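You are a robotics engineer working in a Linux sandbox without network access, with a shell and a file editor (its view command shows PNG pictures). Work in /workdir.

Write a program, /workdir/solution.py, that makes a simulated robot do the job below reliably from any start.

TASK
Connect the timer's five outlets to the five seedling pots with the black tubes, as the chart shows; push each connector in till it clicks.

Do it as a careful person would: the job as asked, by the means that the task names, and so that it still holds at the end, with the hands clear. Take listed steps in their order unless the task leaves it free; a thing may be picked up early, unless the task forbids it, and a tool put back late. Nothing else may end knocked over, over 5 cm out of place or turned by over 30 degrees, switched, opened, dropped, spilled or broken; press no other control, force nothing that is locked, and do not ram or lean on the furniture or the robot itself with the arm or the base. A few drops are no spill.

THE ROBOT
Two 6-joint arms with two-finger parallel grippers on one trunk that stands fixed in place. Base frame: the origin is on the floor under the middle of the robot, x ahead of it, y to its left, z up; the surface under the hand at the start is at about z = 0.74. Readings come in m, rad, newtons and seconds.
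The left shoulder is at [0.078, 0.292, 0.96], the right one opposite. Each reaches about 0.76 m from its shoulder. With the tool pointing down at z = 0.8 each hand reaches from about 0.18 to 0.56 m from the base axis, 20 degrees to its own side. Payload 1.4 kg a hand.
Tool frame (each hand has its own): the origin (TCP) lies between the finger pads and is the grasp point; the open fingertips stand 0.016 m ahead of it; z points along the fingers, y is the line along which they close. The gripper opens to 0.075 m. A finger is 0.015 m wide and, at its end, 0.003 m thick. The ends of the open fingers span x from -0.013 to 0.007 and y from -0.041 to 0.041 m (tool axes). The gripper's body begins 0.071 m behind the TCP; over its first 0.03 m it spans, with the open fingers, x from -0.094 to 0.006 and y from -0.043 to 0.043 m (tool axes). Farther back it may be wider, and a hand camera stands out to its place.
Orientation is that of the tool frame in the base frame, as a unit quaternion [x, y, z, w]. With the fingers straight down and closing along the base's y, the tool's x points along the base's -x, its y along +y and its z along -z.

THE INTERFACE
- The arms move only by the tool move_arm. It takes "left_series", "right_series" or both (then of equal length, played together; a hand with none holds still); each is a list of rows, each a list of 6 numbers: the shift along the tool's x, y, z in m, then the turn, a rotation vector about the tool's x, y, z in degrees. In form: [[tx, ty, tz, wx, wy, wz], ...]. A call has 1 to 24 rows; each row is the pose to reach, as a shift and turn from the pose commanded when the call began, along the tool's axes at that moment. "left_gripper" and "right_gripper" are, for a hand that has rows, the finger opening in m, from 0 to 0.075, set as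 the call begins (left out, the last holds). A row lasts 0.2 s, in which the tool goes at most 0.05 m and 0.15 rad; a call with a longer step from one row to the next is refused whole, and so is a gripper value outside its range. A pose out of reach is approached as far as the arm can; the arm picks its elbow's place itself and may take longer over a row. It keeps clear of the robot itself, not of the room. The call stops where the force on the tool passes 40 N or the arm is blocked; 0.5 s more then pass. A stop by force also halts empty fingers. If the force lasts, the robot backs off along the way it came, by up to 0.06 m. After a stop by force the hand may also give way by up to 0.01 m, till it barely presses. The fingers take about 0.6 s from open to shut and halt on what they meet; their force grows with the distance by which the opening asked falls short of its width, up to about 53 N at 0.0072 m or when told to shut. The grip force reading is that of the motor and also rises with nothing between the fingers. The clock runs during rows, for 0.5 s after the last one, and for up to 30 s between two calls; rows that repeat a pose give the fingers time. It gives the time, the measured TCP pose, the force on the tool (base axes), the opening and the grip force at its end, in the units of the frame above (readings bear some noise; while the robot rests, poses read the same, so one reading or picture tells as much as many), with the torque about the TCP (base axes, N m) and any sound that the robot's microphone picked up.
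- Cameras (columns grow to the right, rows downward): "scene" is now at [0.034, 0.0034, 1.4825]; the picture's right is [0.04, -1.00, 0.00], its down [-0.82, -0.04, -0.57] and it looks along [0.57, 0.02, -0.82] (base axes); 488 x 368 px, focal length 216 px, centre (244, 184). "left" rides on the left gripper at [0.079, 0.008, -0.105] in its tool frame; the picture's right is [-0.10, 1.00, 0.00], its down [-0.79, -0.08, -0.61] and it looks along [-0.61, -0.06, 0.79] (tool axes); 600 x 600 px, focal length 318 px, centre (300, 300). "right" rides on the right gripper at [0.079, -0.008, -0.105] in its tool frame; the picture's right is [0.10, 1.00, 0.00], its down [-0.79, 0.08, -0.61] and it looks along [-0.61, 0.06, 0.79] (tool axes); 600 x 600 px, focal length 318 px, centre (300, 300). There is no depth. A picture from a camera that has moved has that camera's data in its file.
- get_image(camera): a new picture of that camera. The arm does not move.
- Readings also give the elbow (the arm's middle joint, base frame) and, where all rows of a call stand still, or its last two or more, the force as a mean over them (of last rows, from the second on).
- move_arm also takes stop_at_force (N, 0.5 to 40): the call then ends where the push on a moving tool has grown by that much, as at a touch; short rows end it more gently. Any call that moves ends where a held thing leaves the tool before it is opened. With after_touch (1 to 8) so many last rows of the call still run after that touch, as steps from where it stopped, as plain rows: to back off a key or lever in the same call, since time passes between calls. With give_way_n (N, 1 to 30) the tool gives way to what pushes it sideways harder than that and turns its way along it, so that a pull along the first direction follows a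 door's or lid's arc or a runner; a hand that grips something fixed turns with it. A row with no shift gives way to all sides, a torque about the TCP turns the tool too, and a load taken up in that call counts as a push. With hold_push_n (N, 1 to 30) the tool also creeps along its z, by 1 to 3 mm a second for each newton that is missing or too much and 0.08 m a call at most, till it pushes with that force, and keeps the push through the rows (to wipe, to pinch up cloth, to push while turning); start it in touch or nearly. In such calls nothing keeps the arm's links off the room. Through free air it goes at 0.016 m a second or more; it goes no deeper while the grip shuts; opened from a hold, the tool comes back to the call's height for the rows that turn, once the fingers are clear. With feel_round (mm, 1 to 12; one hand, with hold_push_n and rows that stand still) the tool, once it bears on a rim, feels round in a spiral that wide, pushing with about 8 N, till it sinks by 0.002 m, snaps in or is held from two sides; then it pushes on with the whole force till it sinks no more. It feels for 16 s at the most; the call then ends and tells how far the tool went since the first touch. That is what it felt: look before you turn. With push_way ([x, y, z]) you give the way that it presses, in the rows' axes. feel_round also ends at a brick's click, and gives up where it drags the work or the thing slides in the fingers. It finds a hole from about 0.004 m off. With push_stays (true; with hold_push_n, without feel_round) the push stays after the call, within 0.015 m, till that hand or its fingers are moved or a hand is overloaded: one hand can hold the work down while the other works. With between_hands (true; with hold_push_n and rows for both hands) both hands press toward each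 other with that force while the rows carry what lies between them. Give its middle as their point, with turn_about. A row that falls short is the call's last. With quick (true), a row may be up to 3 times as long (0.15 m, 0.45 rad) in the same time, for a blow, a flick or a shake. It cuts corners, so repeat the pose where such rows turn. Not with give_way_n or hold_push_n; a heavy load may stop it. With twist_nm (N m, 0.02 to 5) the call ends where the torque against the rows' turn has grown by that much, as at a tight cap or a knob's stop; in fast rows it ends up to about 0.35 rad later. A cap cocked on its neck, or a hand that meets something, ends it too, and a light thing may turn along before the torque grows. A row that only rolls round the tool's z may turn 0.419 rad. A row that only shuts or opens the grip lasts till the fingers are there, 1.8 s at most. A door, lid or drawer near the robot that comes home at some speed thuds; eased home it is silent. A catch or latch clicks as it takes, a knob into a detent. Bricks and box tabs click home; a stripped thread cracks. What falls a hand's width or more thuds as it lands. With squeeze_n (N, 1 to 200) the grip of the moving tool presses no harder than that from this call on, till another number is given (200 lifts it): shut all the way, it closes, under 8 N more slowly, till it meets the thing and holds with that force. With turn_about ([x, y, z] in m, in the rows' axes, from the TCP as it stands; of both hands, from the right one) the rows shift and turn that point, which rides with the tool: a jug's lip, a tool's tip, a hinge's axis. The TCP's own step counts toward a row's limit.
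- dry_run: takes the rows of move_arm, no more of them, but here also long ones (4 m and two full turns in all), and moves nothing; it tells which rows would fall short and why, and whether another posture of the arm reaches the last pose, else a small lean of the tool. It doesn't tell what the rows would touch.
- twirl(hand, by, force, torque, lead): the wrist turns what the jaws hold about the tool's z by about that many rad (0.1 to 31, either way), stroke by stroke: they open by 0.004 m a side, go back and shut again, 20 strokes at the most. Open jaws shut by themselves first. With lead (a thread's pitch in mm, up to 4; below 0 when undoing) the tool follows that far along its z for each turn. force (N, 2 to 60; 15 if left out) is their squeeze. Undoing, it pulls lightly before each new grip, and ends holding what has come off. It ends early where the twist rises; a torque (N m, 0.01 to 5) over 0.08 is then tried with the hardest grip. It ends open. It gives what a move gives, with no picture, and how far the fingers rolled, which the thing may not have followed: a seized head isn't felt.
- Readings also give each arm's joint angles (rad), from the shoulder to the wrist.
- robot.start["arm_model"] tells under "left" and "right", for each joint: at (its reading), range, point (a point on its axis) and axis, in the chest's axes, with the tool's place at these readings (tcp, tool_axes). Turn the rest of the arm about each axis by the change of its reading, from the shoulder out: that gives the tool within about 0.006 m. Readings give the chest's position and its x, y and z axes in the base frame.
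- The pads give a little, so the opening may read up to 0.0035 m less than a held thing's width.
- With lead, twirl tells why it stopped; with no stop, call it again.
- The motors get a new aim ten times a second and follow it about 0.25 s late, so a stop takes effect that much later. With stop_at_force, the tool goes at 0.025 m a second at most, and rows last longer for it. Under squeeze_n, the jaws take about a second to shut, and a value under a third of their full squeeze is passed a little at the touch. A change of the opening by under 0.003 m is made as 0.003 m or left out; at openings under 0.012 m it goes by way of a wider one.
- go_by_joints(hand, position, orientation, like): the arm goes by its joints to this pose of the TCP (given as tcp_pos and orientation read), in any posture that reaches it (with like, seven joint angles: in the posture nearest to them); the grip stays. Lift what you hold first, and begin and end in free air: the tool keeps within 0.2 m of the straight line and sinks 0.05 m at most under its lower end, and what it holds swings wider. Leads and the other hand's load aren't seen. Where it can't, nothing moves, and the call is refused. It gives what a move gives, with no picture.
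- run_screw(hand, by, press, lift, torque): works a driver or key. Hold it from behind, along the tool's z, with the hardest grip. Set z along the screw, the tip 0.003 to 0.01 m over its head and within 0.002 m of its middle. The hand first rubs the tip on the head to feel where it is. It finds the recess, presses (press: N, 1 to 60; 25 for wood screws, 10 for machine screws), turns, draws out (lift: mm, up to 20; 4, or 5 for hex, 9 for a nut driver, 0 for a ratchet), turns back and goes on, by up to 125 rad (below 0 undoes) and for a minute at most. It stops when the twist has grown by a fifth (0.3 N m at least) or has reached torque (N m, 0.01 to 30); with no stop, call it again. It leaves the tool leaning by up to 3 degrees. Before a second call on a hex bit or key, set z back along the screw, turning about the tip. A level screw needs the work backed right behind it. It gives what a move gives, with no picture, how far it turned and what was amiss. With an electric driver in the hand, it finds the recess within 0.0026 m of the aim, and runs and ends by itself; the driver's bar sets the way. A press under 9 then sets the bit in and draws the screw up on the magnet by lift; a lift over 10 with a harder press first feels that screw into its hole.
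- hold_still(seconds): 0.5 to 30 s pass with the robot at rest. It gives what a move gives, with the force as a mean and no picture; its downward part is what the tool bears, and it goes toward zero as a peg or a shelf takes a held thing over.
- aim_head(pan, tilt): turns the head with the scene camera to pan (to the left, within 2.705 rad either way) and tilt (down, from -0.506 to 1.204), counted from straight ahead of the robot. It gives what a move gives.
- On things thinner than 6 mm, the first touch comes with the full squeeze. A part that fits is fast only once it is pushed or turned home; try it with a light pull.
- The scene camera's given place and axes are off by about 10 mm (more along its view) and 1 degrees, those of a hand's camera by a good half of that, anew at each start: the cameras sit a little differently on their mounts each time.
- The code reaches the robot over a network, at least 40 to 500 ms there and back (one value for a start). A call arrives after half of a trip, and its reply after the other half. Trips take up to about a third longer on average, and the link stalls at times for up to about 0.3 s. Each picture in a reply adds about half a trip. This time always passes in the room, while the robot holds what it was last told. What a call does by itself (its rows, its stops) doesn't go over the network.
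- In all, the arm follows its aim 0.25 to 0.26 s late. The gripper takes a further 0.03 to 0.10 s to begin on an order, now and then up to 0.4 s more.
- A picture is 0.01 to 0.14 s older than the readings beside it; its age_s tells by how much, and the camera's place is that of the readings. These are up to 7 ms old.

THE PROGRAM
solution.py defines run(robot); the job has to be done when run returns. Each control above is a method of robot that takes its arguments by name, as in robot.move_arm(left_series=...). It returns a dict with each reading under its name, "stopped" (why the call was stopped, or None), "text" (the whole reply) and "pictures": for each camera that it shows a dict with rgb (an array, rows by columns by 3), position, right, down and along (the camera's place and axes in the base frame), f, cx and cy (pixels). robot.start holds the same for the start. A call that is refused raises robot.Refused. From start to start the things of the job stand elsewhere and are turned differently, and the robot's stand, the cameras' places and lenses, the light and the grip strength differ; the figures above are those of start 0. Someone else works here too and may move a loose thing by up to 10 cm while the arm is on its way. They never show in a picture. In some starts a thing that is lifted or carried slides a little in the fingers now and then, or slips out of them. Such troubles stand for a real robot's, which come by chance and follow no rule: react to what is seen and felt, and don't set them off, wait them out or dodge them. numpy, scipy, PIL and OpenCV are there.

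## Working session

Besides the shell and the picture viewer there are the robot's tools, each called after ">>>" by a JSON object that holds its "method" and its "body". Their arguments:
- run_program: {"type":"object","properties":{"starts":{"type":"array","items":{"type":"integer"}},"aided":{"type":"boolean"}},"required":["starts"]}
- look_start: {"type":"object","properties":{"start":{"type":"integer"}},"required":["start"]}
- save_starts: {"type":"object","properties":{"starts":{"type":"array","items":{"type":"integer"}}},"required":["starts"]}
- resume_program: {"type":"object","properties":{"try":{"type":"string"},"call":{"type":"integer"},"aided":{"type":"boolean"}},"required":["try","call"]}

Start 0 reads:
time_s: 0.0
left_tcp_pos: [0.2764, 0.1921, 1.0272]
left_orientation: [0.002, 1.0, 0.001, 0.008]
left_wrist_force: [-0.2, 0.2, -0.2]
left_moment: [0.01, 0.01, 0.01]
left_opening: 0.075
left_finger_force: 0.0
left_joint angles: [0.398, 0.038, 0.0, 1.595, 1.494, 1.58, 0.396]
left_elbow: [0.088, 0.288, 1.224]
right_tcp_pos: [0.3986, -0.3006, 0.8848]
right_orientation: [-0.006, 1.0, -0.005, 0.004]
right_wrist_force: [1.0, 0.3, 0.9]
right_moment: [-0.04, 0.0, 0.01]
right_opening: 0.075
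right_finger_force: 0.0
right_joint angles: [0.005, 0.464, 0.0, 1.63, 1.038, 1.581, -0.009]
right_elbow: [0.1979, -0.2991, 1.1961]
chest position: [-0.0001, -0.0001, 0.96]
chest axes: [[1.0, 0.0, 0.0], [0.0, 1.0, 0.0], [0.0, 0.0, 1.0]]
head pan, tilt: [0.044, 0.969]
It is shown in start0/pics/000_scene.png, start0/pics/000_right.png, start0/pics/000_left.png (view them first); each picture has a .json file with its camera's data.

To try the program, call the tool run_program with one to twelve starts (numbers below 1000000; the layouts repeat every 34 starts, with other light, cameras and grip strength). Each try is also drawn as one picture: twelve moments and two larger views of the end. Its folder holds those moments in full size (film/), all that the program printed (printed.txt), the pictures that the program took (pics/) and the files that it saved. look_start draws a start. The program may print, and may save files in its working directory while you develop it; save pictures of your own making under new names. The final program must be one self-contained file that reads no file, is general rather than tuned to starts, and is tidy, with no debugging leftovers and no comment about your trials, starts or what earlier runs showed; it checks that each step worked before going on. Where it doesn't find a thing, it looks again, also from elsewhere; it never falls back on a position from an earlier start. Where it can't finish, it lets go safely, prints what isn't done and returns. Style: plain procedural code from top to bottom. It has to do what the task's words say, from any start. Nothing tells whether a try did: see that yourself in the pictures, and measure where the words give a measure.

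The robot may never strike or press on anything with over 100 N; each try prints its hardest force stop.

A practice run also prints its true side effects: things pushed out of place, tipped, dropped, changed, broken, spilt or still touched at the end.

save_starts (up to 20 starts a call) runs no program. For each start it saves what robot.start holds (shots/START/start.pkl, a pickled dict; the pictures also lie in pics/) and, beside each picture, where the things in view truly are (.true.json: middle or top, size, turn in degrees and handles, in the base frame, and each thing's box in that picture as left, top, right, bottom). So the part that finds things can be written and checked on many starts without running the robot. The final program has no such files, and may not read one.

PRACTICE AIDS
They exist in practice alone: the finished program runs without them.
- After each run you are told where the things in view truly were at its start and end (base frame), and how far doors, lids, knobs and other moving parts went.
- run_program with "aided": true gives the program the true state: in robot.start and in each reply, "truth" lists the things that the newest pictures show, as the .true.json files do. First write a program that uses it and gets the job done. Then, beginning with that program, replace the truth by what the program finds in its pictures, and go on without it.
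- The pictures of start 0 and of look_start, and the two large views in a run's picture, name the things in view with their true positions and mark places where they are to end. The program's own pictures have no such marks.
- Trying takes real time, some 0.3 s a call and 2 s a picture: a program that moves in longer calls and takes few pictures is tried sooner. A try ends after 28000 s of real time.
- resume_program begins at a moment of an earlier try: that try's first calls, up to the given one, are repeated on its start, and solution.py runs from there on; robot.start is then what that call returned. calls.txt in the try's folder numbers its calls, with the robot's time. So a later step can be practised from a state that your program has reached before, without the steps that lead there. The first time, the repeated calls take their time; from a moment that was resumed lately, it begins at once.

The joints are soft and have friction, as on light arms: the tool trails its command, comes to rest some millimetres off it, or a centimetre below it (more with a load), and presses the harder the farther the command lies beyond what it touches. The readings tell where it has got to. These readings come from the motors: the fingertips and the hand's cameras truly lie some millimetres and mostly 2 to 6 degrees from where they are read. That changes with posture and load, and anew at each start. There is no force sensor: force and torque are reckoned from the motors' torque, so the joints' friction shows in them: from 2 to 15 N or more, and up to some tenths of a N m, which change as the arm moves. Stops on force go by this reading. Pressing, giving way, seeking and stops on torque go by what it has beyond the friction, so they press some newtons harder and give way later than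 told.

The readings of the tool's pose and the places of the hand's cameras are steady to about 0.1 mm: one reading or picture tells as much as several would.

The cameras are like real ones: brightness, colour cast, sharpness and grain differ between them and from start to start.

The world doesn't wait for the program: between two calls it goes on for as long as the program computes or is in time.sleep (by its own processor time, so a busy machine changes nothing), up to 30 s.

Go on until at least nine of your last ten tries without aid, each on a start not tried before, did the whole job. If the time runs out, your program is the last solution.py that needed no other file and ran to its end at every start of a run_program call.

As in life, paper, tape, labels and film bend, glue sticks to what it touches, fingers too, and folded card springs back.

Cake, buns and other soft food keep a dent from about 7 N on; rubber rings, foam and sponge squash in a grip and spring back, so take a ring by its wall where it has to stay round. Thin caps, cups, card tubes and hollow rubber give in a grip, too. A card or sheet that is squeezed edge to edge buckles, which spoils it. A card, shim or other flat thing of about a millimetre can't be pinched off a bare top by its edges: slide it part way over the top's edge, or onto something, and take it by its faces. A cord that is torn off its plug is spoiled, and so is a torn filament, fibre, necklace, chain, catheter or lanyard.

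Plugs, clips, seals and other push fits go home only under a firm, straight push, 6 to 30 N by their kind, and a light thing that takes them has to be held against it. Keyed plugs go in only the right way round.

```bash
cd /workdir; ls -laR . | head -50; cat start0/pics/*.json; nproc; python3 -c "import cv2, scipy, numpy; print(cv2.__version__, scipy.__version__, numpy.__version__)"
```

```text
.:
total 16
drwxr-xr-x  4 agent agent 4096 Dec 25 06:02 .
drwxr-xr-x 22 root  root  4096 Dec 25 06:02 ..
drwxr-xr-x  2 agent agent 4096 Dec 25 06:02 pics
drwxr-xr-x  3 agent agent 4096 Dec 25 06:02 start0

./pics:
total 8
drwxr-xr-x 2 agent agent 4096 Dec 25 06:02 .
drwxr-xr-x 4 agent agent 4096 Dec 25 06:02 ..

./start0:
total 12
drwxr-xr-x 3 agent agent 4096 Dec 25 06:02 .
drwxr-xr-x 4 agent agent 4096 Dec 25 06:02 ..
drwxr-xr-x 2 agent agent 4096 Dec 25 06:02 pics

./start0/pics:
total 1248
drwxr-xr-x 2 agent agent   4096 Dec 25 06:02 .
drwxr-xr-x 3 agent agent   4096 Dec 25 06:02 ..
-rw-r--r-- 1 agent agent    197 Jan  1  1970 000_left.json
-rw-r--r-- 1 agent agent 550760 Jan  1  1970 000_left.png
-rw-r--r-- 1 agent agent    199 Jan  1  1970 000_right.json
-rw-r--r-- 1 agent agent 465578 Jan  1  1970 000_right.png
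-rw-r--r-- 1 agent agent    197 Jan  1  1970 000_scene.json
-rw-r--r-- 1 agent agent 234967 Jan  1  1970 000_scene.png
{"position": [0.1955, 0.2001, 1.1309], "right": [0.0998, 0.995, 0.004], "down": [0.7763, -0.0804, 0.6253], "along": [0.6224, -0.0593, -0.7804], "f": 317.9, "cx": 300.0, "cy": 300.0, "age_s": 0.106}{"position": [0.319, -0.3082, 0.9899], "right": [-0.1101, 0.9939, -0.0127], "down": [0.7795, 0.0943, 0.6193], "along": [0.6166, 0.0583, -0.7852], "f": 317.9, "cx": 300.0, "cy": 300.0, "age_s": 0.108}{"position": [0.034, 0.0034, 1.4825], "right": [0.0431, -0.9991, 0.0], "down": [-0.8237, -0.0355, -0.5658], "along": [0.5653, 0.0244, -0.8245], "f": 216.1, "cx": 244.0, "cy": 184.0, "age_s": 0.095}2
4.12.0 1.16.1 2.3.5
```

View /workdir/start0/pics/000_scene.png

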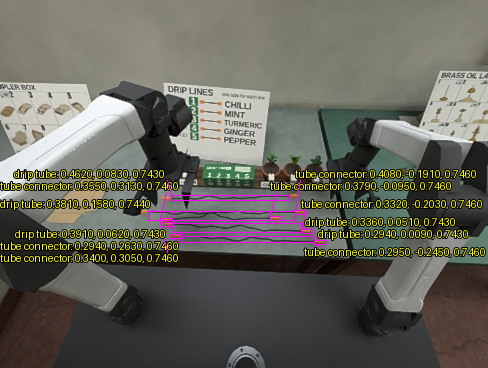

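View /workdir/start0/pics/000_right.png

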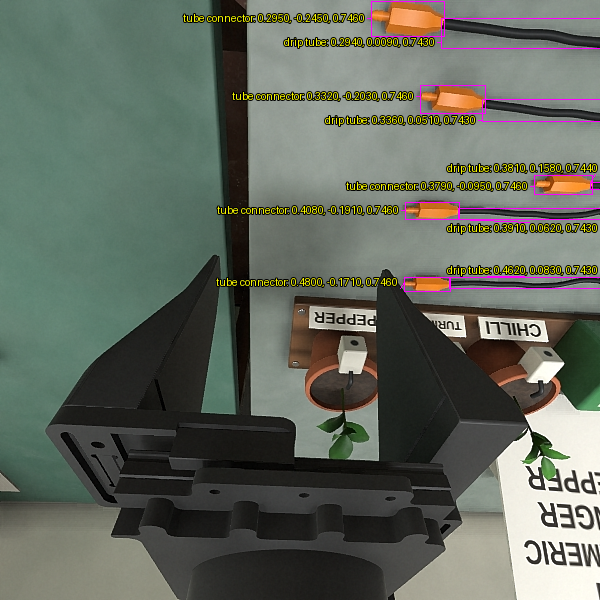

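View /workdir/start0/pics/000_left.png

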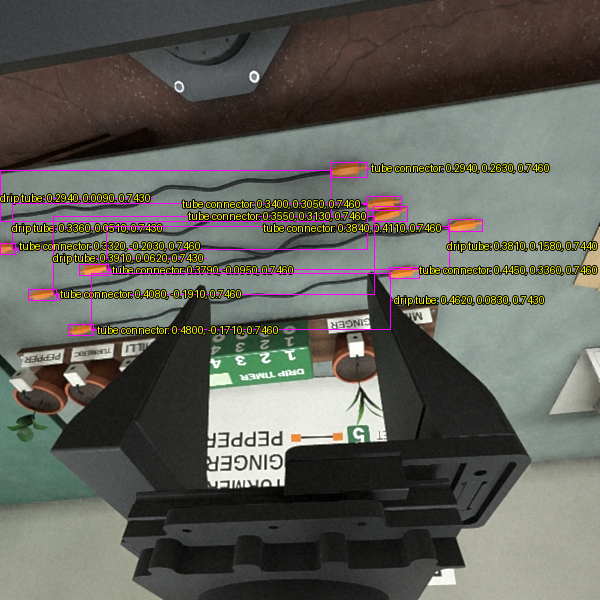

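>>> {"method": "save_starts", "body": {"starts": [0,1,2,3,4,5,6,7,8,9,10,11,12,13,14,15,16,17,18,19]}}

```text
shots/0: start.pkl, pics/000_scene.true.json, pics/000_right.true.json, pics/000_left.true.json
shots/1: start.pkl, pics/000_scene.true.json, pics/000_right.true.json, pics/000_left.true.json
shots/2: start.pkl, pics/000_scene.true.json, pics/000_right.true.json, pics/000_left.true.json
shots/3: start.pkl, pics/000_scene.true.json, pics/000_right.true.json, pics/000_left.true.json
shots/4: start.pkl, pics/000_scene.true.json, pics/000_right.true.json, pics/000_left.true.json
shots/5: start.pkl, pics/000_scene.true.json, pics/000_right.true.json, pics/000_left.true.json
shots/6: start.pkl, pics/000_scene.true.json, pics/000_right.true.json, pics/000_left.true.json
shots/7: start.pkl, pics/000_scene.true.json, pics/000_right.true.json, pics/000_left.true.json
shots/8: start.pkl, pics/000_scene.true.json, pics/000_right.true.json, pics/000_left.true.json
shots/9: start.pkl, pics/000_scene.true.json, pics/000_right.true.json, pics/000_left.true.json
shots/10: start.pkl, pics/000_scene.true.json, pics/000_right.true.json, pics/000_left.true.json
shots/11: start.pkl, pics/000_scene.true.json, pics/000_right.true.json, pics/000_left.true.json
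shots/12: start.pkl, pics/000_scene.true.json, pics/000_right.true.json, pics/000_left.true.json
shots/13: start.pkl, pics/000_scene.true.json, pics/000_right.true.json, pics/000_left.true.json
shots/14: start.pkl, pics/000_scene.true.json, pics/000_right.true.json, pics/000_left.true.json
shots/15: start.pkl, pics/000_scene.true.json, pics/000_right.true.json, pics/000_left.true.json
shots/16: start.pkl, pics/000_scene.true.json, pics/000_right.true.json, pics/000_left.true.json
shots/17: start.pkl, pics/000_scene.true.json, pics/000_right.true.json, pics/000_left.true.json
shots/18: start.pkl, pics/000_scene.true.json, pics/000_right.true.json, pics/000_left.true.json
shots/19: start.pkl, pics/000_scene.true.json, pics/000_right.true.json, pics/000_left.true.json
```

>>> {"method": "look_start", "body": {"start": 1}}

```text
time_s: 0.0
left_tcp_pos: [0.2529, 0.0997, 1.0278]
left_orientation: [0.003, 1.0, -0.007, -0.002]
left_wrist_force: [0.7, -0.3, -0.4]
left_moment: [0.0, -0.01, 0.01]
left_opening: 0.0749
left_finger_force: 0.1
left_joint angles: [0.695, 0.157, 0.0, 1.466, 1.513, 1.559, 0.691]
left_elbow: [0.107, 0.261, 1.2209]
right_tcp_pos: [0.2596, -0.0907, 1.0275]
right_orientation: [-0.003, 1.0, -0.002, 0.006]
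right_wrist_force: [0.1, 0.3, -0.1]
right_moment: [0.0, -0.01, -0.01]
right_opening: 0.0749
right_finger_force: 0.1
right_joint angles: [0.716, 0.199, 0.0, 1.414, 1.52, 1.581, 0.71]
right_elbow: [0.1141, -0.2529, 1.2191]
chest position: [0.0, 0.0001, 0.96]
chest axes: [[1.0, -0.0004, 0.0], [0.0004, 1.0, 0.0], [0.0, 0.0, 1.0]]
head pan, tilt: [-0.012, 1.112]
pictures: runs/002_start1/pics/000_scene.png, runs/002_start1/pics/000_right.png, runs/002_start1/pics/000_left.png
```

```bash
cd /workdir; ls shots/0 shots/0/pics; for c in scene left right; do python3 -m json.tool --compact shots/0/pics/000_$c.true.json; echo; done; python3 -c "
import pickle,numpy as np
d=pickle.load(open('shots/0/start.pkl','rb'))
for k,v in d.items():
    if k=='pictures':
        for c,p in v.items(): print(c,{a:(b.shape if a=='rgb' else b) for a,b in p.items()})
    else: print(k,':',v)
"
```

```text
shots/0:
pics
start.pkl

shots/0/pics:
000_left.json
000_left.png
000_left.true.json
000_right.json
000_right.png
000_right.true.json
000_scene.json
000_scene.png
000_scene.true.json
{"time_s":0.0,"things":[{"name":"drip tube","centre":[0.294,0.009,0.743],"corners":[[0.295,-0.225,0.746],[0.295,-0.225,0.746],[0.294,0.243,0.746],[0.294,0.243,0.746]],"top_z":0.746,"box":[181,236,314,242]},{"name":"tube connector","centre":[0.294,0.263,0.746],"size":[0.014,0.012,0.042],"yaw":0.0,"tilt":90,"foot_top_z":[0.74,0.752],"box":[170,234,182,238]},{"name":"tube connector","centre":[0.295,-0.245,0.746],"size":[0.014,0.012,0.042],"yaw":-180.0,"tilt":90,"foot_top_z":[0.74,0.752],"box":[314,240,326,244]},{"name":"drip tube","centre":[0.336,0.051,0.743],"corners":[[0.332,-0.183,0.746],[0.332,-0.183,0.746],[0.34,0.285,0.746],[0.34,0.285,0.746]],"top_z":0.746,"box":[173,223,301,232]},{"name":"tube connector","centre":[0.34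,0.305,0.746],"size":[0.014,0.012,0.042],"yaw":-1.0,"tilt":90,"foot_top_z":[0.74,0.752],"box":[161,222,173,226]},{"name":"tube connector","centre":[0.332,-0.203,0.746],"size":[0.014,0.012,0.042],"yaw":179.0,"tilt":90,"foot_top_z":[0.74,0.752],"box":[301,229,312,233]},{"name":"drip tube","centre":[0.381,0.158,0.744],"corners":[[0.378,-0.075,0.746],[0.385,0.391,0.746],[0.385,0.391,0.746],[0.378,-0.075,0.746]],"top_z":0.747,"box":[148,211,270,220]},{"name":"tube connector","centre":[0.384,0.411,0.746],"size":[0.014,0.012,0.042],"yaw":2.0,"tilt":90,"foot_top_z":[0.74,0.752]},{"name":"tube connector","centre":[0.379,-0.095,0.746],"size":[0.014,0.012,0.042],"yaw":-177.0,"tilt":90,"foot_top_z":[0.74,0.752],"box":[270,216,282,220]},{"name":"drip tube","centre":[0.391,0.062,0.743],"corners":[[0.407,-0.171,0.746],[0.407,-0.171,0.746],[0.358,0.293,0.746],[0.358,0.293,0.746]],"top_z":0.746,"box":[172,211,295,220]},{"name":"tube connector","centre":[0.355,0.313,0.746],"size":[0.014,0.012,0.042],"yaw":10.0,"tilt":90,"foot_top_z":[0.74,0.752],"box":[160,218,172,222]},{"name":"tube connector","centre":[0.408,-0.191,0.746],"size":[0.014,0.012,0.042],"yaw":-177.0,"tilt":90,"foot_top_z":[0.74,0.752],"box":[295,210,306,214]},{"name":"drip tube","centre":[0.462,0.083,0.743],"corners":[[0.478,-0.151,0.746],[0.478,-0.151,0.746],[0.446,0.316,0.746],[0.446,0.316,0.746]],"top_z":0.746,"box":[171,195,289,200]},{"name":"tube connector","centre":[0.445,0.336,0.746],"size":[0.014,0.012,0.042],"yaw":4.0,"tilt":90,"foot_top_z":[0.74,0.752]},{"name":"tube connector","centre":[0.48,-0.171,0.746],"size":[0.014,0.012,0.042],"yaw":-176.0,"tilt":90,"foot_top_z":[0.74,0.752]}]}

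{"time_s":0.0,"things":[{"name":"drip tube","centre":[0.294,0.009,0.743],"corners":[[0.295,-0.225,0.746],[0.295,-0.225,0.746],[0.294,0.243,0.746],[0.294,0.243,0.746]],"top_z":0.746,"box":[0,170,331,221]},{"name":"tube connector","centre":[0.294,0.263,0.746],"size":[0.014,0.012,0.042],"yaw":0.0,"tilt":90,"foot_top_z":[0.74,0.752],"box":[330,162,367,177]},{"name":"tube connector","centre":[0.295,-0.245,0.746],"size":[0.014,0.012,0.042],"yaw":-180.0,"tilt":90,"foot_top_z":[0.74,0.752]},{"name":"drip tube","centre":[0.336,0.051,0.743],"corners":[[0.332,-0.183,0.746],[0.332,-0.183,0.746],[0.34,0.285,0.746],[0.34,0.285,0.746]],"top_z":0.746,"box":[12,203,367,249]},{"name":"tube connector","centre":[0.34,0.305,0.746],"size":[0.014,0.012,0.042],"yaw":-1.0,"tilt":90,"foot_top_z":[0.74,0.752],"box":[367,196,401,210]},{"name":"tube connector","centre":[0.332,-0.203,0.746],"size":[0.014,0.012,0.042],"yaw":179.0,"tilt":90,"foot_top_z":[0.74,0.752],"box":[0,243,15,254]},{"name":"drip tube","centre":[0.381,0.158,0.744],"corners":[[0.378,-0.075,0.746],[0.385,0.391,0.746],[0.385,0.391,0.746],[0.378,-0.075,0.746]],"top_z":0.747,"box":[106,226,449,269]},{"name":"tube connector","centre":[0.384,0.411,0.746],"size":[0.014,0.012,0.042],"yaw":2.0,"tilt":90,"foot_top_z":[0.74,0.752],"box":[448,219,482,231]},{"name":"tube connector","centre":[0.379,-0.095,0.746],"size":[0.014,0.012,0.042],"yaw":-177.0,"tilt":90,"foot_top_z":[0.74,0.752],"box":[79,264,108,275]},{"name":"drip tube","centre":[0.391,0.062,0.743],"corners":[[0.407,-0.171,0.746],[0.407,-0.171,0.746],[0.358,0.293,0.746],[0.358,0.293,0.746]],"top_z":0.746,"box":[53,216,374,294]},{"name":"tube connector","centre":[0.355,0.313,0.746],"size":[0.014,0.012,0.042],"yaw":10.0,"tilt":90,"foot_top_z":[0.74,0.752],"box":[373,206,407,221]},{"name":"tube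 connector","centre":[0.408,-0.191,0.746],"size":[0.014,0.012,0.042],"yaw":-177.0,"tilt":90,"foot_top_z":[0.74,0.752],"box":[28,289,56,300]},{"name":"drip tube","centre":[0.462,0.083,0.743],"corners":[[0.478,-0.151,0.746],[0.478,-0.151,0.746],[0.446,0.316,0.746],[0.446,0.316,0.746]],"top_z":0.746,"box":[91,273,390,329]},{"name":"tube connector","centre":[0.445,0.336,0.746],"size":[0.014,0.012,0.042],"yaw":4.0,"tilt":90,"foot_top_z":[0.74,0.752],"box":[389,267,419,278]},{"name":"tube connector","centre":[0.48,-0.171,0.746],"size":[0.014,0.012,0.042],"yaw":-176.0,"tilt":90,"foot_top_z":[0.74,0.752],"box":[68,324,93,335]}]}

{"time_s":0.0,"things":[{"name":"drip tube","centre":[0.294,0.009,0.743],"corners":[[0.295,-0.225,0.746],[0.295,-0.225,0.746],[0.294,0.243,0.746],[0.294,0.243,0.746]],"top_z":0.746,"box":[441,18,600,48]},{"name":"tube connector","centre":[0.294,0.263,0.746],"size":[0.014,0.012,0.042],"yaw":0.0,"tilt":90,"foot_top_z":[0.74,0.752]},{"name":"tube connector","centre":[0.295,-0.245,0.746],"size":[0.014,0.012,0.042],"yaw":-180.0,"tilt":90,"foot_top_z":[0.74,0.752],"box":[371,1,444,36]},{"name":"drip tube","centre":[0.336,0.051,0.743],"corners":[[0.332,-0.183,0.746],[0.332,-0.183,0.746],[0.34,0.285,0.746],[0.34,0.285,0.746]],"top_z":0.746,"box":[482,99,600,121]},{"name":"tube connector","centre":[0.34,0.305,0.746],"size":[0.014,0.012,0.042],"yaw":-1.0,"tilt":90,"foot_top_z":[0.74,0.752]},{"name":"tube connector","centre":[0.332,-0.203,0.746],"size":[0.014,0.012,0.042],"yaw":179.0,"tilt":90,"foot_top_z":[0.74,0.752],"box":[420,85,485,113]},{"name":"drip tube","centre":[0.381,0.158,0.744],"corners":[[0.378,-0.075,0.746],[0.385,0.391,0.746],[0.385,0.391,0.746],[0.378,-0.075,0.746]],"top_z":0.747,"box":[590,182,600,189]},{"name":"tube connector","centre":[0.384,0.411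,0.746],"size":[0.014,0.012,0.042],"yaw":2.0,"tilt":90,"foot_top_z":[0.74,0.752]},{"name":"tube connector","centre":[0.379,-0.095,0.746],"size":[0.014,0.012,0.042],"yaw":-177.0,"tilt":90,"foot_top_z":[0.74,0.752],"box":[534,175,592,194]},{"name":"drip tube","centre":[0.391,0.062,0.743],"corners":[[0.407,-0.171,0.746],[0.407,-0.171,0.746],[0.358,0.293,0.746],[0.358,0.293,0.746]],"top_z":0.746,"box":[458,208,600,219]},{"name":"tube connector","centre":[0.355,0.313,0.746],"size":[0.014,0.012,0.042],"yaw":10.0,"tilt":90,"foot_top_z":[0.74,0.752]},{"name":"tube connector","centre":[0.408,-0.191,0.746],"size":[0.014,0.012,0.042],"yaw":-177.0,"tilt":90,"foot_top_z":[0.74,0.752],"box":[405,202,459,219]},{"name":"drip tube","centre":[0.462,0.083,0.743],"corners":[[0.478,-0.151,0.746],[0.478,-0.151,0.746],[0.446,0.316,0.746],[0.446,0.316,0.746]],"top_z":0.746,"box":[449,277,600,288]},{"name":"tube connector","centre":[0.445,0.336,0.746],"size":[0.014,0.012,0.042],"yaw":4.0,"tilt":90,"foot_top_z":[0.74,0.752]},{"name":"tube connector","centre":[0.48,-0.171,0.746],"size":[0.014,0.012,0.042],"yaw":-176.0,"tilt":90,"foot_top_z":[0.74,0.752],"box":[404,277,450,291]}]}

stopped : None
text : time_s: 0.0
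left_tcp_pos: [0.2764, 0.1921, 1.0272]
left_orientation: [0.002, 1.0, 0.001, 0.008]
left_wrist_force: [-0.2, 0.2, -0.2]
left_moment: [0.01, 0.01, 0.01]
left_opening: 0.075
left_finger_force: 0.0
left_joint angles: [0.398, 0.038, 0.0, 1.595, 1.494, 1.58, 0.396]
left_elbow: [0.088, 0.288, 1.224]
right_tcp_pos: [0.3986, -0.3006, 0.8848]
right_orientation: [-0.006, 1.0, -0.005, 0.004]
right_wrist_force: [1.0, 0.3, 0.9]
right_moment: [-0.04, 0.0, 0.01]
right_opening: 0.075
right_finger_force: 0.0
right_joint angles: [0.005, 0.464, 0.0, 1.63, 1.038, 1.581, -0.009]
right_elbow: [0.1979, -0.2991, 1.1961]
chest position: [-0.0001, -0.0001, 0.96]
chest axes: [[1.0, 0.0, 0.0], [0.0, 1.0, 0.0], [0.0, 0.0, 1.0]]
head pan, tilt: [0.044, 0.969]
time_s : 0.0
left_tcp_pos : [0.2764, 0.1921, 1.0272]
left_orientation : [0.002, 1.0, 0.001, 0.008]
left_wrist_force : [-0.2, 0.2, -0.2]
left_moment : [0.01, 0.01, 0.01]
left_opening : 0.075
left_finger_force : 0.0
left_joint angles : [0.398, 0.038, 0.0, 1.595, 1.494, 1.58, 0.396]
left_elbow : [0.088, 0.288, 1.224]
right_tcp_pos : [0.3986, -0.3006, 0.8848]
right_orientation : [-0.006, 1.0, -0.005, 0.004]
right_wrist_force : [1.0, 0.3, 0.9]
right_moment : [-0.04, 0.0, 0.01]
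right_opening : 0.075
right_finger_force : 0.0
right_joint angles : [0.005, 0.464, 0.0, 1.63, 1.038, 1.581, -0.009]
right_elbow : [0.1979, -0.2991, 1.1961]
chest position : [-0.0001, -0.0001, 0.96]
chest axes : [[1.0, 0.0, 0.0], [0.0, 1.0, 0.0], [0.0, 0.0, 1.0]]
head pan, tilt : [0.044, 0.969]
scene {'position': array([0.034 , 0.0034, 1.4825]), 'right': array([ 0.0431, -0.9991,  0.    ]), 'down': array([-0.8237, -0.0355, -0.5658]), 'along': array([ 0.5653,  0.0244, -0.8245]), 'f': 216.1, 'cx': 244.0, 'cy': 184.0, 'age_s': 0.095, 'rgb': (368, 488, 3)}
right {'position': array([ 0.319 , -0.3082,  0.9899]), 'right': array([-0.1101,  0.9939, -0.0127]), 'down': array([0.7795, 0.0943, 0.6193]), 'along': array([ 0.6166,  0.0583, -0.7852]), 'f': 317.9, 'cx': 300.0, 'cy': 300.0, 'age_s': 0.108, 'rgb': (600, 600, 3)}
left {'position': array([0.1955, 0.2001, 1.1309]), 'right': array([0.0998, 0.995 , 0.004 ]), 'down': array([ 0.7763, -0.0804,  0.6253]), 'along': array([ 0.6224, -0.0593, -0.7804]), 'f': 317.9, 'cx': 300.0, 'cy': 300.0, 'age_s': 0.106, 'rgb': (600, 600, 3)}
arm_model : {'left': {'at': [0.39863, 0.03875, 0.0, 1.59506, 1.49383, 1.57935, 0.39584], 'range': [[-2.58309, 3.01942], [-1.53589, 2.05949], [0.0, 0.0], [0.03491, 3.05433], [-1.53589, 1.53589], [0.03491, 3.10669], [-2.05949, 2.05949]], 'point': [[0.06, 0.3, -0.0409], [0.0784, 0.2922, 0.0], [0.0784, 0.2922, 0.0], [0.0879, 0.2882, 0.2638], [0.3167, 0.1919, 0.3083], [0.354, 0.1762, 0.2348], [0.3182, 0.1916, 0.199]], 'axis': [[0.0, 0.0, -1.0], [0.3881, 0.9216, 0.0], [0.0, 0.0, 0.0], [0.3881, 0.9216, 0.0], [0.3881, 0.9216, 0.0], [0.9215, -0.3881, 0.0139], [-0.0162, -0.0025, 0.9999]], 'slides': [False, False, False, False, False, False, False], 'tcp': [0.2763, 0.192, 0.0673], 'tool_axes': [[-0.9999, 0.0028, -0.0162], [0.0028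, 1.0, 0.0025], [0.0162, 0.0025, -0.9999]]}, 'right': {'at': [0.00454, 0.46408, 0.0, 1.62996, 1.03847, 1.58197, -0.00803], 'range': [[-2.58309, 3.01942], [-1.53589, 2.05949], [0.0, 0.0], [0.03491, 3.05433], [-1.53589, 1.53589], [0.03491, 3.10669], [-2.05949, 2.05949]], 'point': [[0.06, -0.3, -0.0409], [0.08, -0.2999, 0.0], [0.08, -0.2999, 0.0], [0.1982, -0.2993, 0.2361], [0.4404, -0.2982, 0.1656], [0.4805, -0.2981, 0.092], [0.4413, -0.2986, 0.0563]], 'axis': [[0.0, 0.0, 1.0], [-0.0046, 1.0, 0.0], [0.0, 0.0, 0.0], [-0.0046, 1.0, 0.0], [-0.0046, 1.0, 0.0], [-1.0, -0.0046, -0.009], [0.009, -0.0111, -0.9999]], 'slides': [False, False, False, False, False, False, False], 'tcp': [0.3985, -0.3006, -0.0751], 'tool_axes': [[-0.9999, -0.0126, -0.0089], [-0.0125, 0.9999, -0.0113], [0.009, -0.0111, -0.9999]]}}
```

```bash
cd /workdir; mkdir -p tmp; python3 -c "
from PIL import Image
for g in range(0,20,4):
    W=Image.new('RGB',(1600,1200))
    for i in range(4):
        im=Image.open(f'shots/{g+i}/pics/000_scene.png').crop((84,30,404,270)).resize((800,600),Image.LANCZOS)
        W.paste(im,((i%2)*800,(i//2)*600))
    W.save(f'tmp/scenes{g}.png')
"
```

```text
(no output)
```

View /workdir/tmp/scenes0.png

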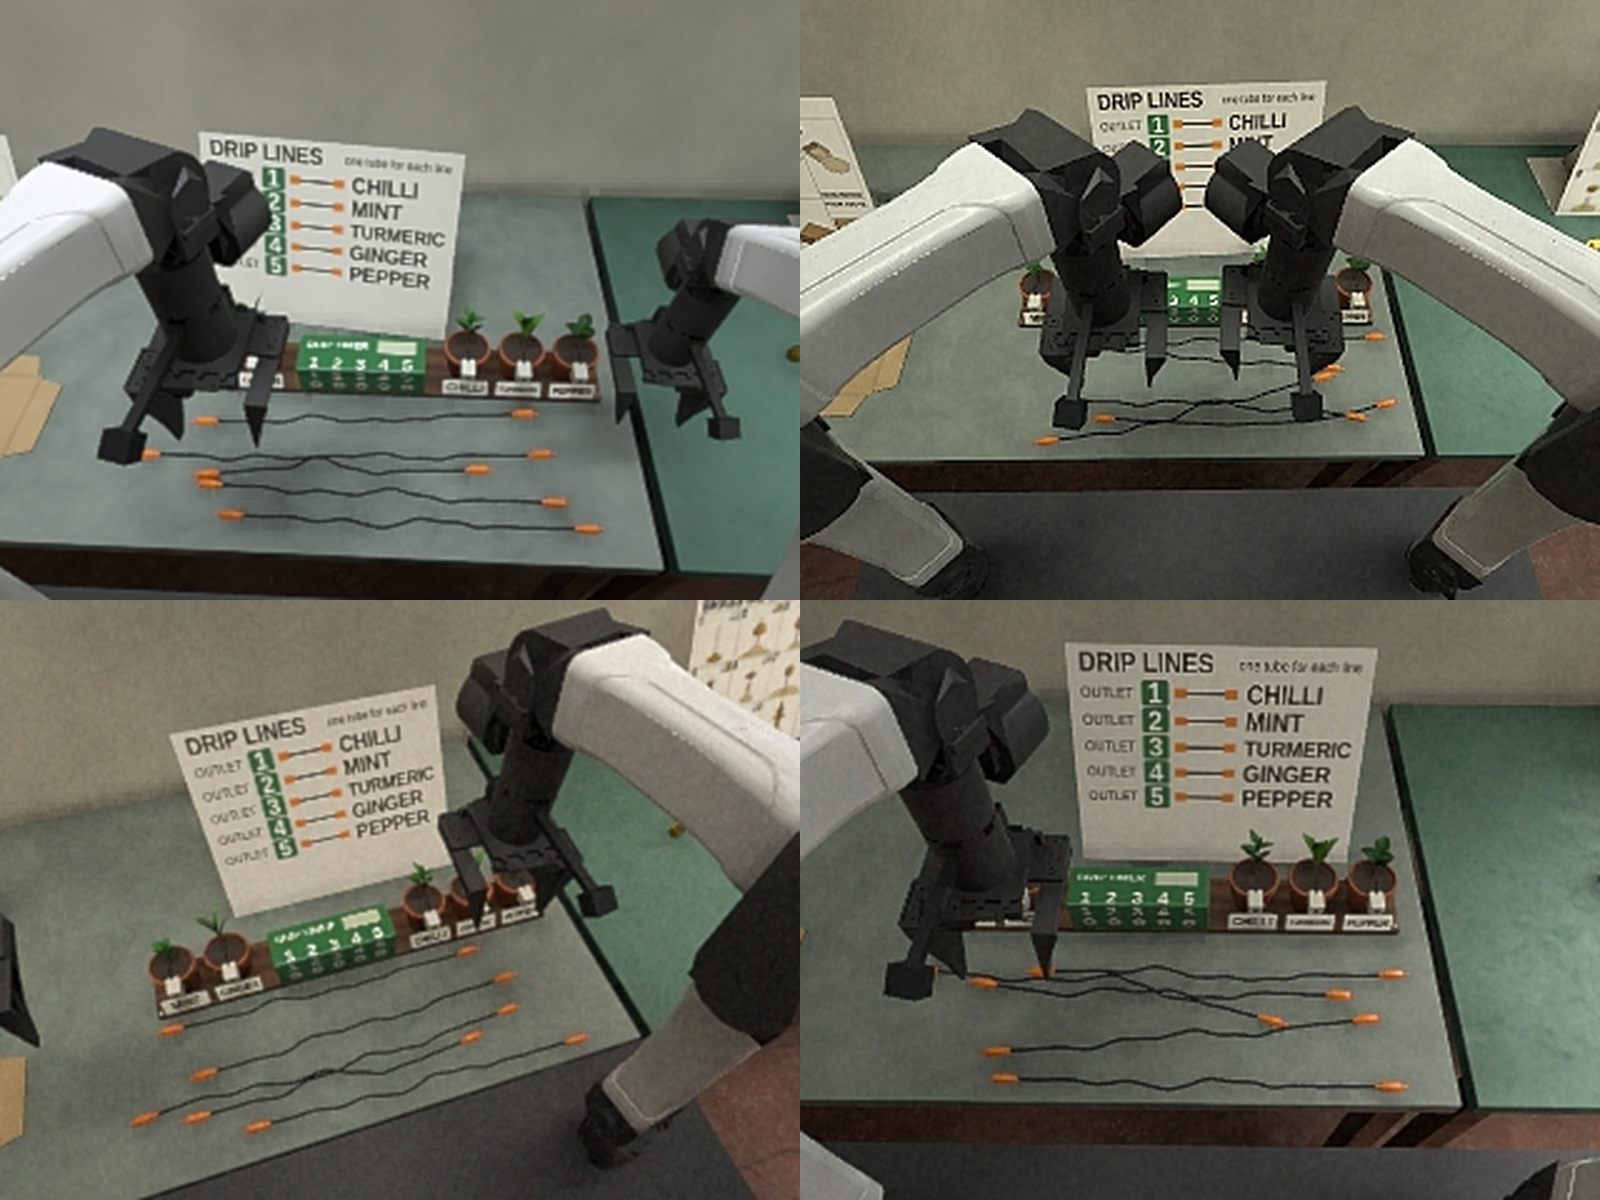

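View /workdir/tmp/scenes4.png

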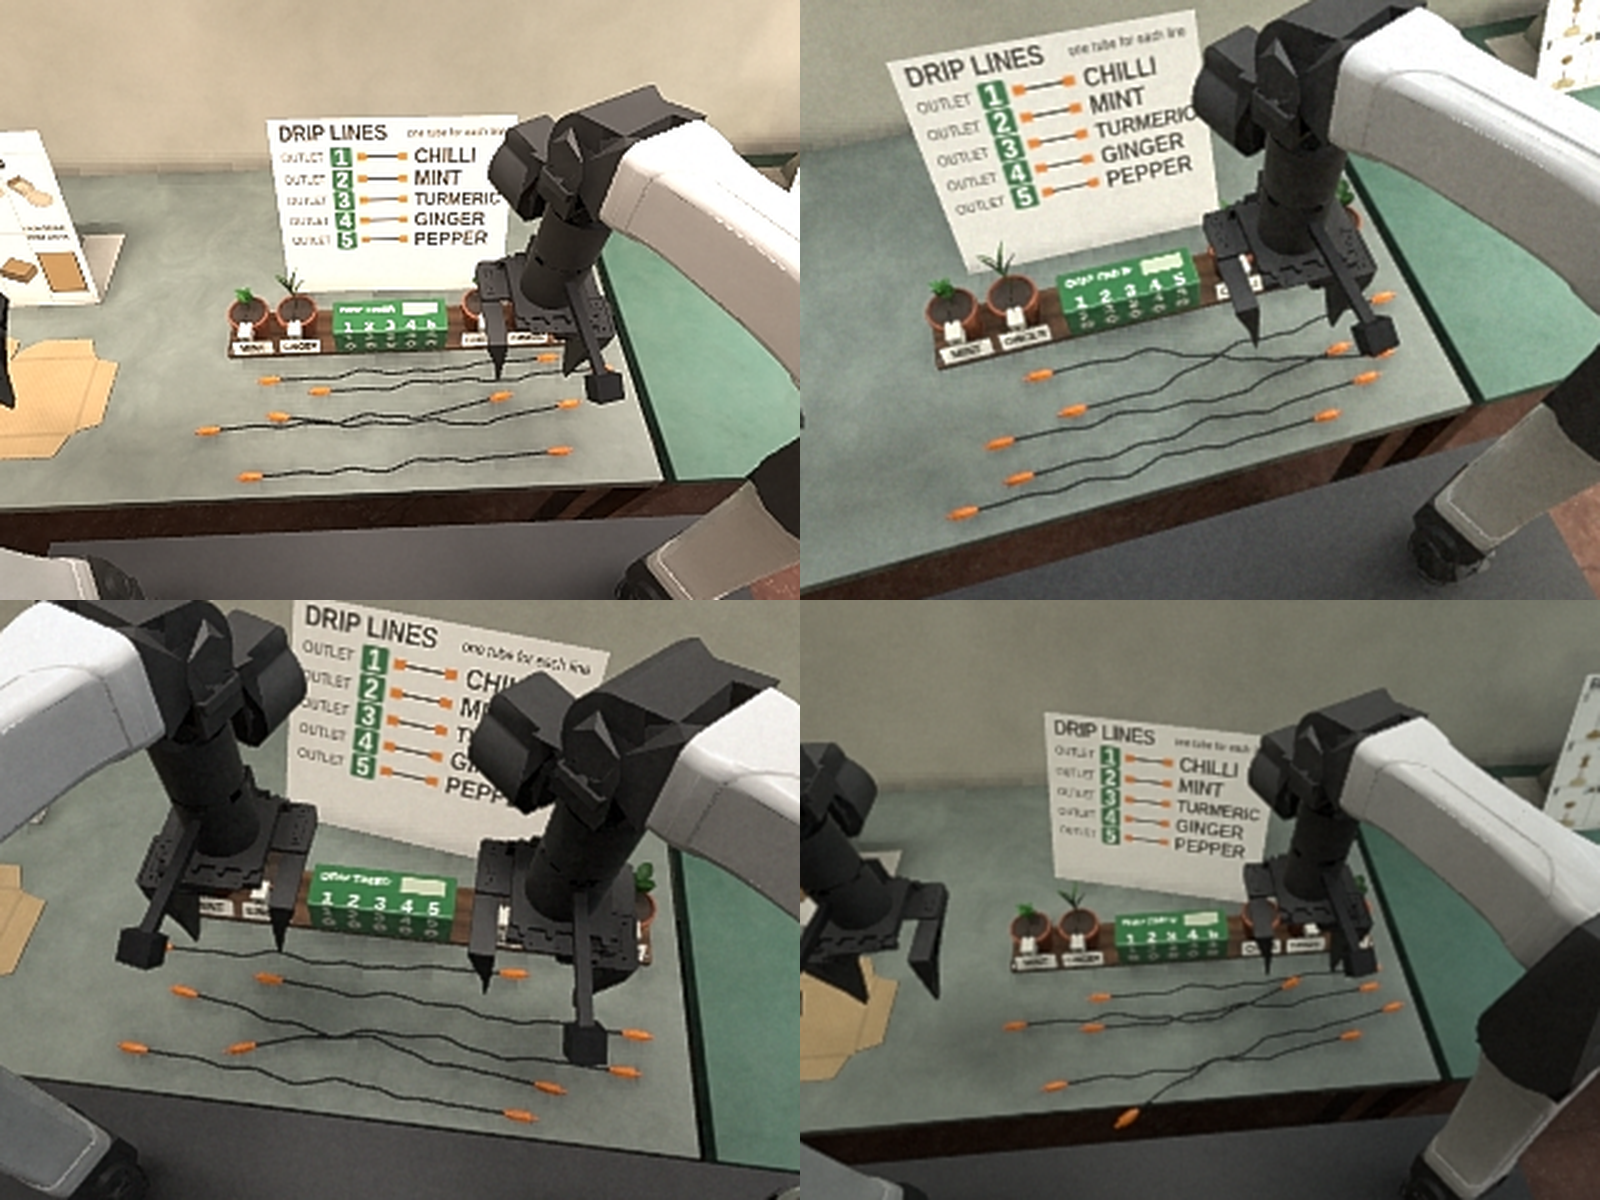

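View /workdir/tmp/scenes8.png

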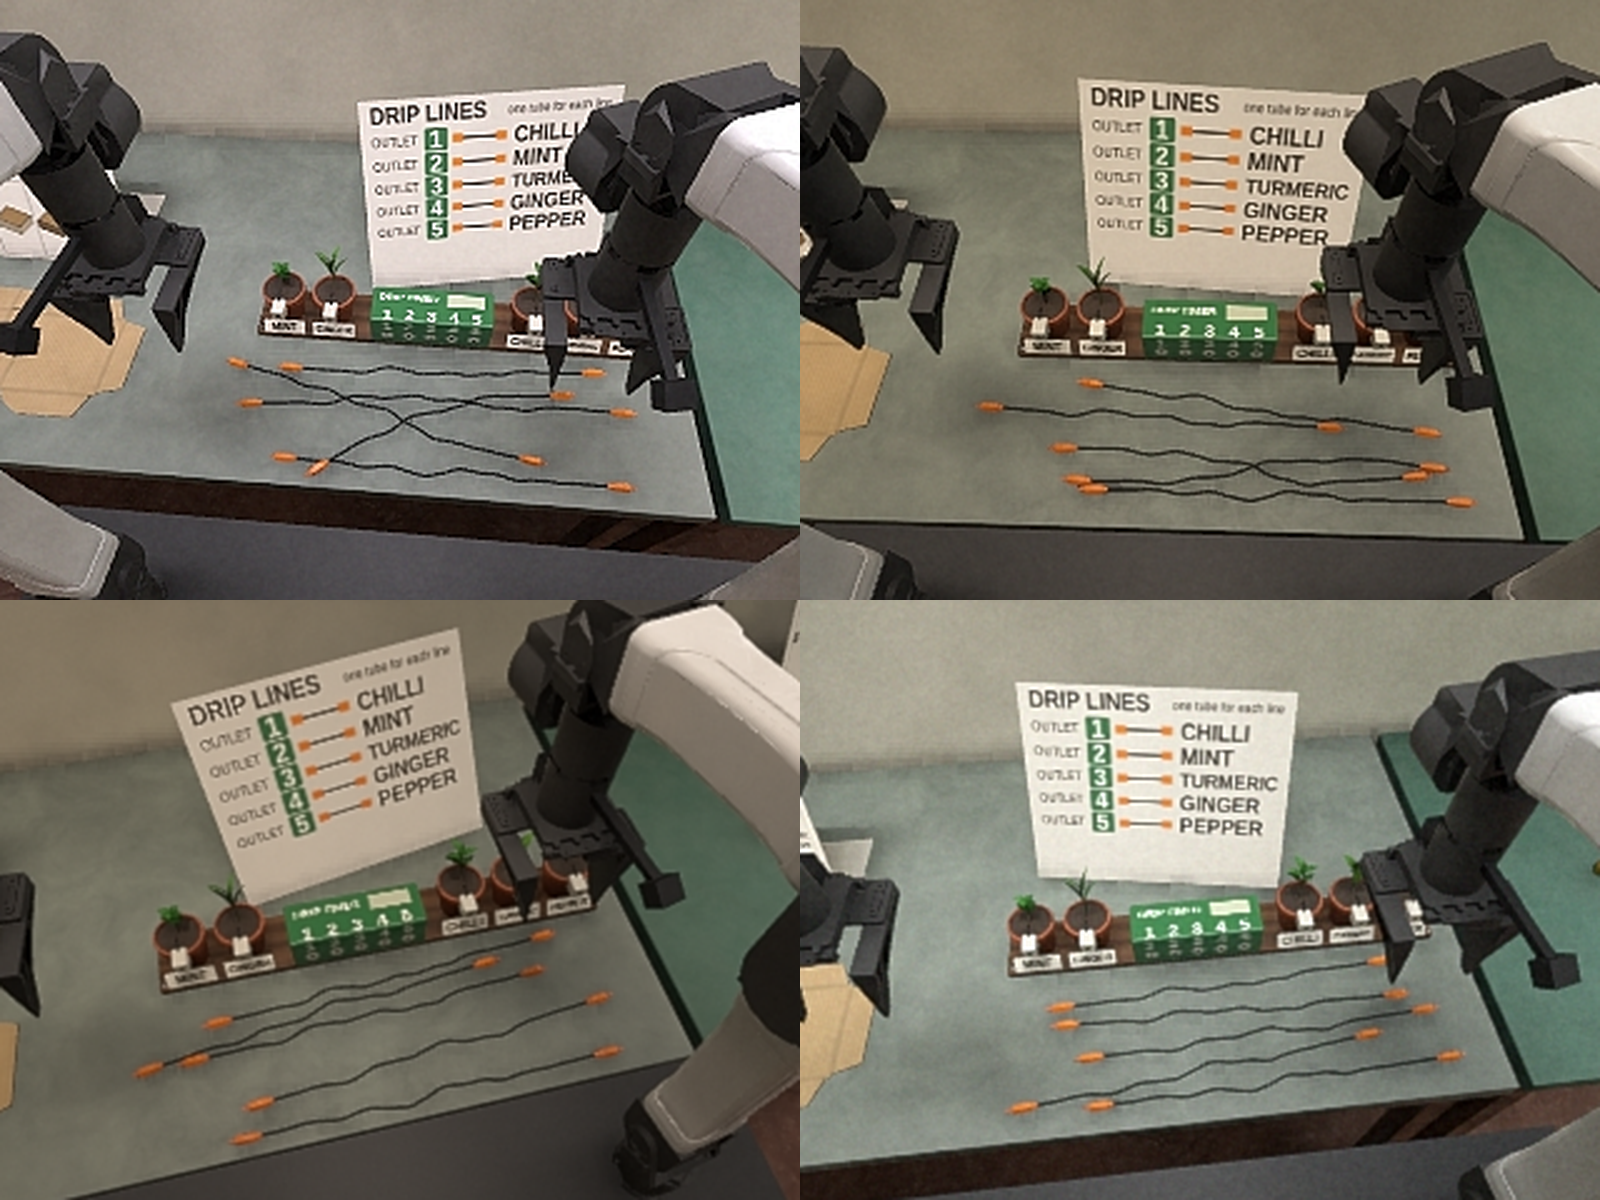

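>>> {"method": "save_starts", "body": {"starts": [20,21,22,23,24,25,26,27,28,29,30,31,32,33,34,35]}}

```text
shots/20: start.pkl, pics/000_scene.true.json, pics/000_right.true.json, pics/000_left.true.json
shots/21: start.pkl, pics/000_scene.true.json, pics/000_right.true.json, pics/000_left.true.json
shots/22: start.pkl, pics/000_scene.true.json, pics/000_right.true.json, pics/000_left.true.json
shots/23: start.pkl, pics/000_scene.true.json, pics/000_right.true.json, pics/000_left.true.json
shots/24: start.pkl, pics/000_scene.true.json, pics/000_right.true.json, pics/000_left.true.json
shots/25: start.pkl, pics/000_scene.true.json, pics/000_right.true.json, pics/000_left.true.json
shots/26: start.pkl, pics/000_scene.true.json, pics/000_right.true.json, pics/000_left.true.json
shots/27: start.pkl, pics/000_scene.true.json, pics/000_right.true.json, pics/000_left.true.json
shots/28: start.pkl, pics/000_scene.true.json, pics/000_right.true.json, pics/000_left.true.json
shots/29: start.pkl, pics/000_scene.true.json, pics/000_right.true.json, pics/000_left.true.json
shots/30: start.pkl, pics/000_scene.true.json, pics/000_right.true.json, pics/000_left.true.json
shots/31: start.pkl, pics/000_scene.true.json, pics/000_right.true.json, pics/000_left.true.json
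shots/32: start.pkl, pics/000_scene.true.json, pics/000_right.true.json, pics/000_left.true.json
shots/33: start.pkl, pics/000_scene.true.json, pics/000_right.true.json, pics/000_left.true.json
shots/34: start.pkl, pics/000_scene.true.json, pics/000_right.true.json, pics/000_left.true.json
shots/35: start.pkl, pics/000_scene.true.json, pics/000_right.true.json, pics/000_left.true.json
```

```bash
cd /workdir; python3 -c "
from PIL import Image
for g in (12,24):
    W=Image.new('RGB',(1920,1440))
    for i in range(12):
        im=Image.open(f'shots/{g+i}/pics/000_scene.png').crop((104,45,404,270)).resize((480,360),Image.LANCZOS)
        W.paste(im,((i%4)*480,(i//4)*360))
    W.crop((0,0,1920,1080)).save(f'tmp/scenes{g}.png')
import json,pickle,numpy as np
for s in range(36):
    t=json.load(open(f'shots/{s}/pics/000_scene.true.json'))['things']
    c=[x for x in t if x['name']=='tube connector']
    d=pickle.load(open(f'shots/{s}/start.pkl','rb'))
    P=np.array([x['centre'] for x in c])
    print(s,set(x['name'] for x in t)-{'tube connector','drip tube'},len(c),P.min(0),P.max(0),[int(x['yaw']) for x in c],round(d['pictures']['scene']['f']),round(d['pictures']['left']['f']),np.round(d['pictures']['scene']['position'],2))
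"
```

```text
0 set() 10 [ 0.294 -0.245  0.746] [0.48  0.411 0.746] [0, -180, -1, 179, 2, -177, 10, -177, 4, -176] 216 318 [0.03 0.   1.48]
1 set() 10 [ 0.276 -0.345  0.746] [0.479 0.258 0.747] [-4, -171, 8, -165, -1, 169, 1, -179, -6, 173] 182 318 [ 0.02 -0.    1.47]
2 {'brown sampler box lid flap'} 10 [ 0.221 -0.386  0.746] [0.432 0.274 0.746] [-2, 178, 6, -174, 0, -177, 2, -178, -1, 179] 197 318 [ 0.02 -0.02  1.47]
3 set() 10 [ 0.269 -0.277  0.746] [0.437 0.398 0.746] [-1, 179, -6, 163, 6, -174, -8, 178, 4, -179] 239 318 [0.03 0.   1.47]
4 {'brown sampler box right lid wing'} 10 [ 0.277 -0.387  0.746] [0.481 0.305 0.747] [3, -177, 5, -168, -9, -170, 3, -177, 3, -177] 190 318 [ 0.03 -0.    1.48]
5 {'brown sampler box lid flap'} 10 [ 0.282 -0.44   0.746] [0.456 0.225 0.747] [0, 180, 2, -179, 1, -176, 0, -170, -1, 176] 228 318 [ 0.02 -0.02  1.47]
6 set() 10 [ 0.219 -0.271  0.746] [0.419 0.402 0.746] [-3, 177, -8, 172, 20, 178, -3, 177, 2, -178] 236 318 [0.02 0.01 1.47]
7 {'brown sampler box lid flap'} 10 [ 0.226 -0.396  0.733] [0.463 0.272 0.746] [29, -168, 8, -172, 1, -174, 5, -156, 2, -178] 187 318 [ 0.03 -0.01  1.48]
8 {'brown sampler box lid flap'} 10 [ 0.272 -0.325  0.746] [0.473 0.311 0.747] [-1, 179, -12, 171, 39, 178, 7, -174, 1, -176] 199 318 [0.03 0.01 1.48]
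9 {'brown sampler box lid flap'} 10 [ 0.242 -0.362  0.746] [0.411 0.315 0.746] [1, 179, -3, 174, 2, -173, -2, 178, -8, 172] 216 318 [0.02 0.   1.47]
10 {'brown sampler box lid flap'} 10 [ 0.218 -0.386  0.746] [0.428 0.261 0.746] [1, -179, 9, -175, 5, -175, 3, -177, 4, -176] 227 318 [ 0.02 -0.02  1.47]
11 {'brown sampler box lid flap'} 10 [ 0.282 -0.404  0.746] [0.471 0.208 0.746] [2, -178, 6, -174, 3, -177, 0, 180, 3, -177] 219 318 [ 0.03 -0.01  1.48]
12 set() 10 [ 0.307 -0.213  0.746] [0.462 0.444 0.753] [-2, 180, 0, -145, -1, 166, -1, -172, 3, 178] 235 318 [0.02 0.03 1.48]
13 set() 10 [ 0.23  -0.338  0.746] [0.419 0.351 0.751] [2, -178, -6, 180, 5, -171, 12, 180, 19, -180] 244 318 [ 0.02 -0.    1.47]
14 set() 10 [ 0.222 -0.218  0.746] [0.432 0.422 0.746] [-1, 179, -6, 174, 0, 180, 0, 180, 1, -179] 183 318 [0.02 0.01 1.47]
15 {'brown sampler box lid flap'} 10 [ 0.249 -0.347  0.746] [0.436 0.332 0.747] [-1, 179, 2, -178, -16, 172, -7, 174, -6, -180] 215 318 [ 0.03 -0.01  1.47]
16 set() 10 [ 0.329 -0.293  0.746] [0.51  0.376 0.746] [3, -177, 1, -179, -8, 175, -3, -179, -3, 178] 194 318 [0.03 0.   1.48]
17 {'brown sampler box lid flap'} 10 [ 0.299 -0.371  0.746] [0.496 0.302 0.747] [-6, 174, -1, -172, 6, 175, 167, 25, -3, -180] 230 318 [ 0.03 -0.    1.48]
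18 set() 10 [ 0.321 -0.214  0.746] [0.504 0.476 0.746] [-3, 177, 0, 180, 4, -176, 10, 177, 4, -177] 199 318 [0.04 0.03 1.49]
19 set() 10 [ 0.146 -0.392  0.589] [0.427 0.305 0.746] [-28, 179, -5, 138, -3, 175, 4, -171, 14, -177] 193 318 [ 0.02 -0.01  1.47]
20 set() 10 [ 0.242 -0.335  0.746] [0.421 0.335 0.746] [7, -170, 3, 173, -9, 171, 1, -179, -1, 179] 184 318 [ 0.02 -0.01  1.47]
21 {'brown sampler box lid flap'} 10 [ 0.253 -0.432  0.746] [0.418 0.218 0.747] [0, 178, -12, 174, 180, -7, -4, 173, 7, -173] 231 318 [ 0.02 -0.01  1.47]
22 {'brown sampler box lid flap'} 10 [ 0.271 -0.438  0.746] [0.464 0.287 0.746] [4, -176, -15, 169, 10, 179, 6, 173, 4, -179] 193 318 [ 0.03 -0.01  1.48]
23 set() 10 [ 0.327 -0.394  0.746] [0.464 0.293 0.747] [2, 177, -41, -159, 1, -179, 0, 180, -1, 179] 196 318 [ 0.03 -0.01  1.48]
24 {'chart'} 10 [ 0.211 -0.235  0.746] [0.441 0.479 0.747] [-1, -172, -3, 175, 156, -9, 1, 178, 0, 179] 235 318 [0.02 0.01 1.47]
25 set() 10 [ 0.22  -0.32   0.746] [0.425 0.374 0.746] [2, -178, -4, 176, -3, 177, -6, 174, -4, 176] 244 318 [ 0.02 -0.    1.47]
26 set() 10 [ 0.305 -0.289  0.746] [0.474 0.306 0.747] [4, -177, 3, -172, -1, 179, -1, 179, -2, 178] 196 318 [ 0.03 -0.01  1.48]
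27 set() 10 [ 0.341 -0.312  0.746] [0.534 0.391 0.746] [-7, 175, 17, -171, 2, 178, -3, 180, 1, -177] 240 318 [0.03 0.   1.48]
28 set() 10 [ 0.339 -0.286  0.746] [0.498 0.44  0.746] [0, 180, -10, 167, 165, -2, -12, 178, -2, -179] 193 318 [0.03 0.01 1.48]
29 set() 10 [ 0.293 -0.236  0.746] [0.471 0.425 0.746] [3, -177, -4, 180, 4, 178, 2, 178, -2, 179] 199 318 [0.03 0.02 1.48]
30 set() 10 [ 0.259 -0.217  0.746] [0.489 0.445 0.746] [7, -174, -5, 147, -4, -168, -4, 176, 8, 174] 194 318 [0.03 0.02 1.48]
31 {'brown sampler box lid flap'} 10 [ 0.238 -0.377  0.746] [0.434 0.286 0.746] [-3, 177, 2, -178, -16, 162, -5, 171, -1, 179] 225 318 [ 0.03 -0.    1.47]
32 set() 10 [ 0.273 -0.378  0.746] [0.471 0.288 0.746] [1, -179, 0, -180, 2, -178, 0, -180, -3, 177] 230 318 [ 0.03 -0.01  1.48]
33 set() 10 [ 0.344 -0.242  0.746] [0.657 0.423 0.81 ] [0, -180, -18, -52, 3, -176, 6, 173, -3, -179] 212 318 [0.03 0.01 1.48]
34 set() 10 [ 0.294 -0.245  0.746] [0.479 0.411 0.746] [0, -180, -1, 179, 2, -177, 10, -177, 4, -176] 240 318 [0.03 0.   1.48]
35 {'brown sampler box lid flap'} 10 [ 0.276 -0.345  0.746] [0.479 0.258 0.747] [-4, -171, 8, -165, -1, 169, 1, -179, -6, 173] 215 318 [ 0.04 -0.01  1.49]
```

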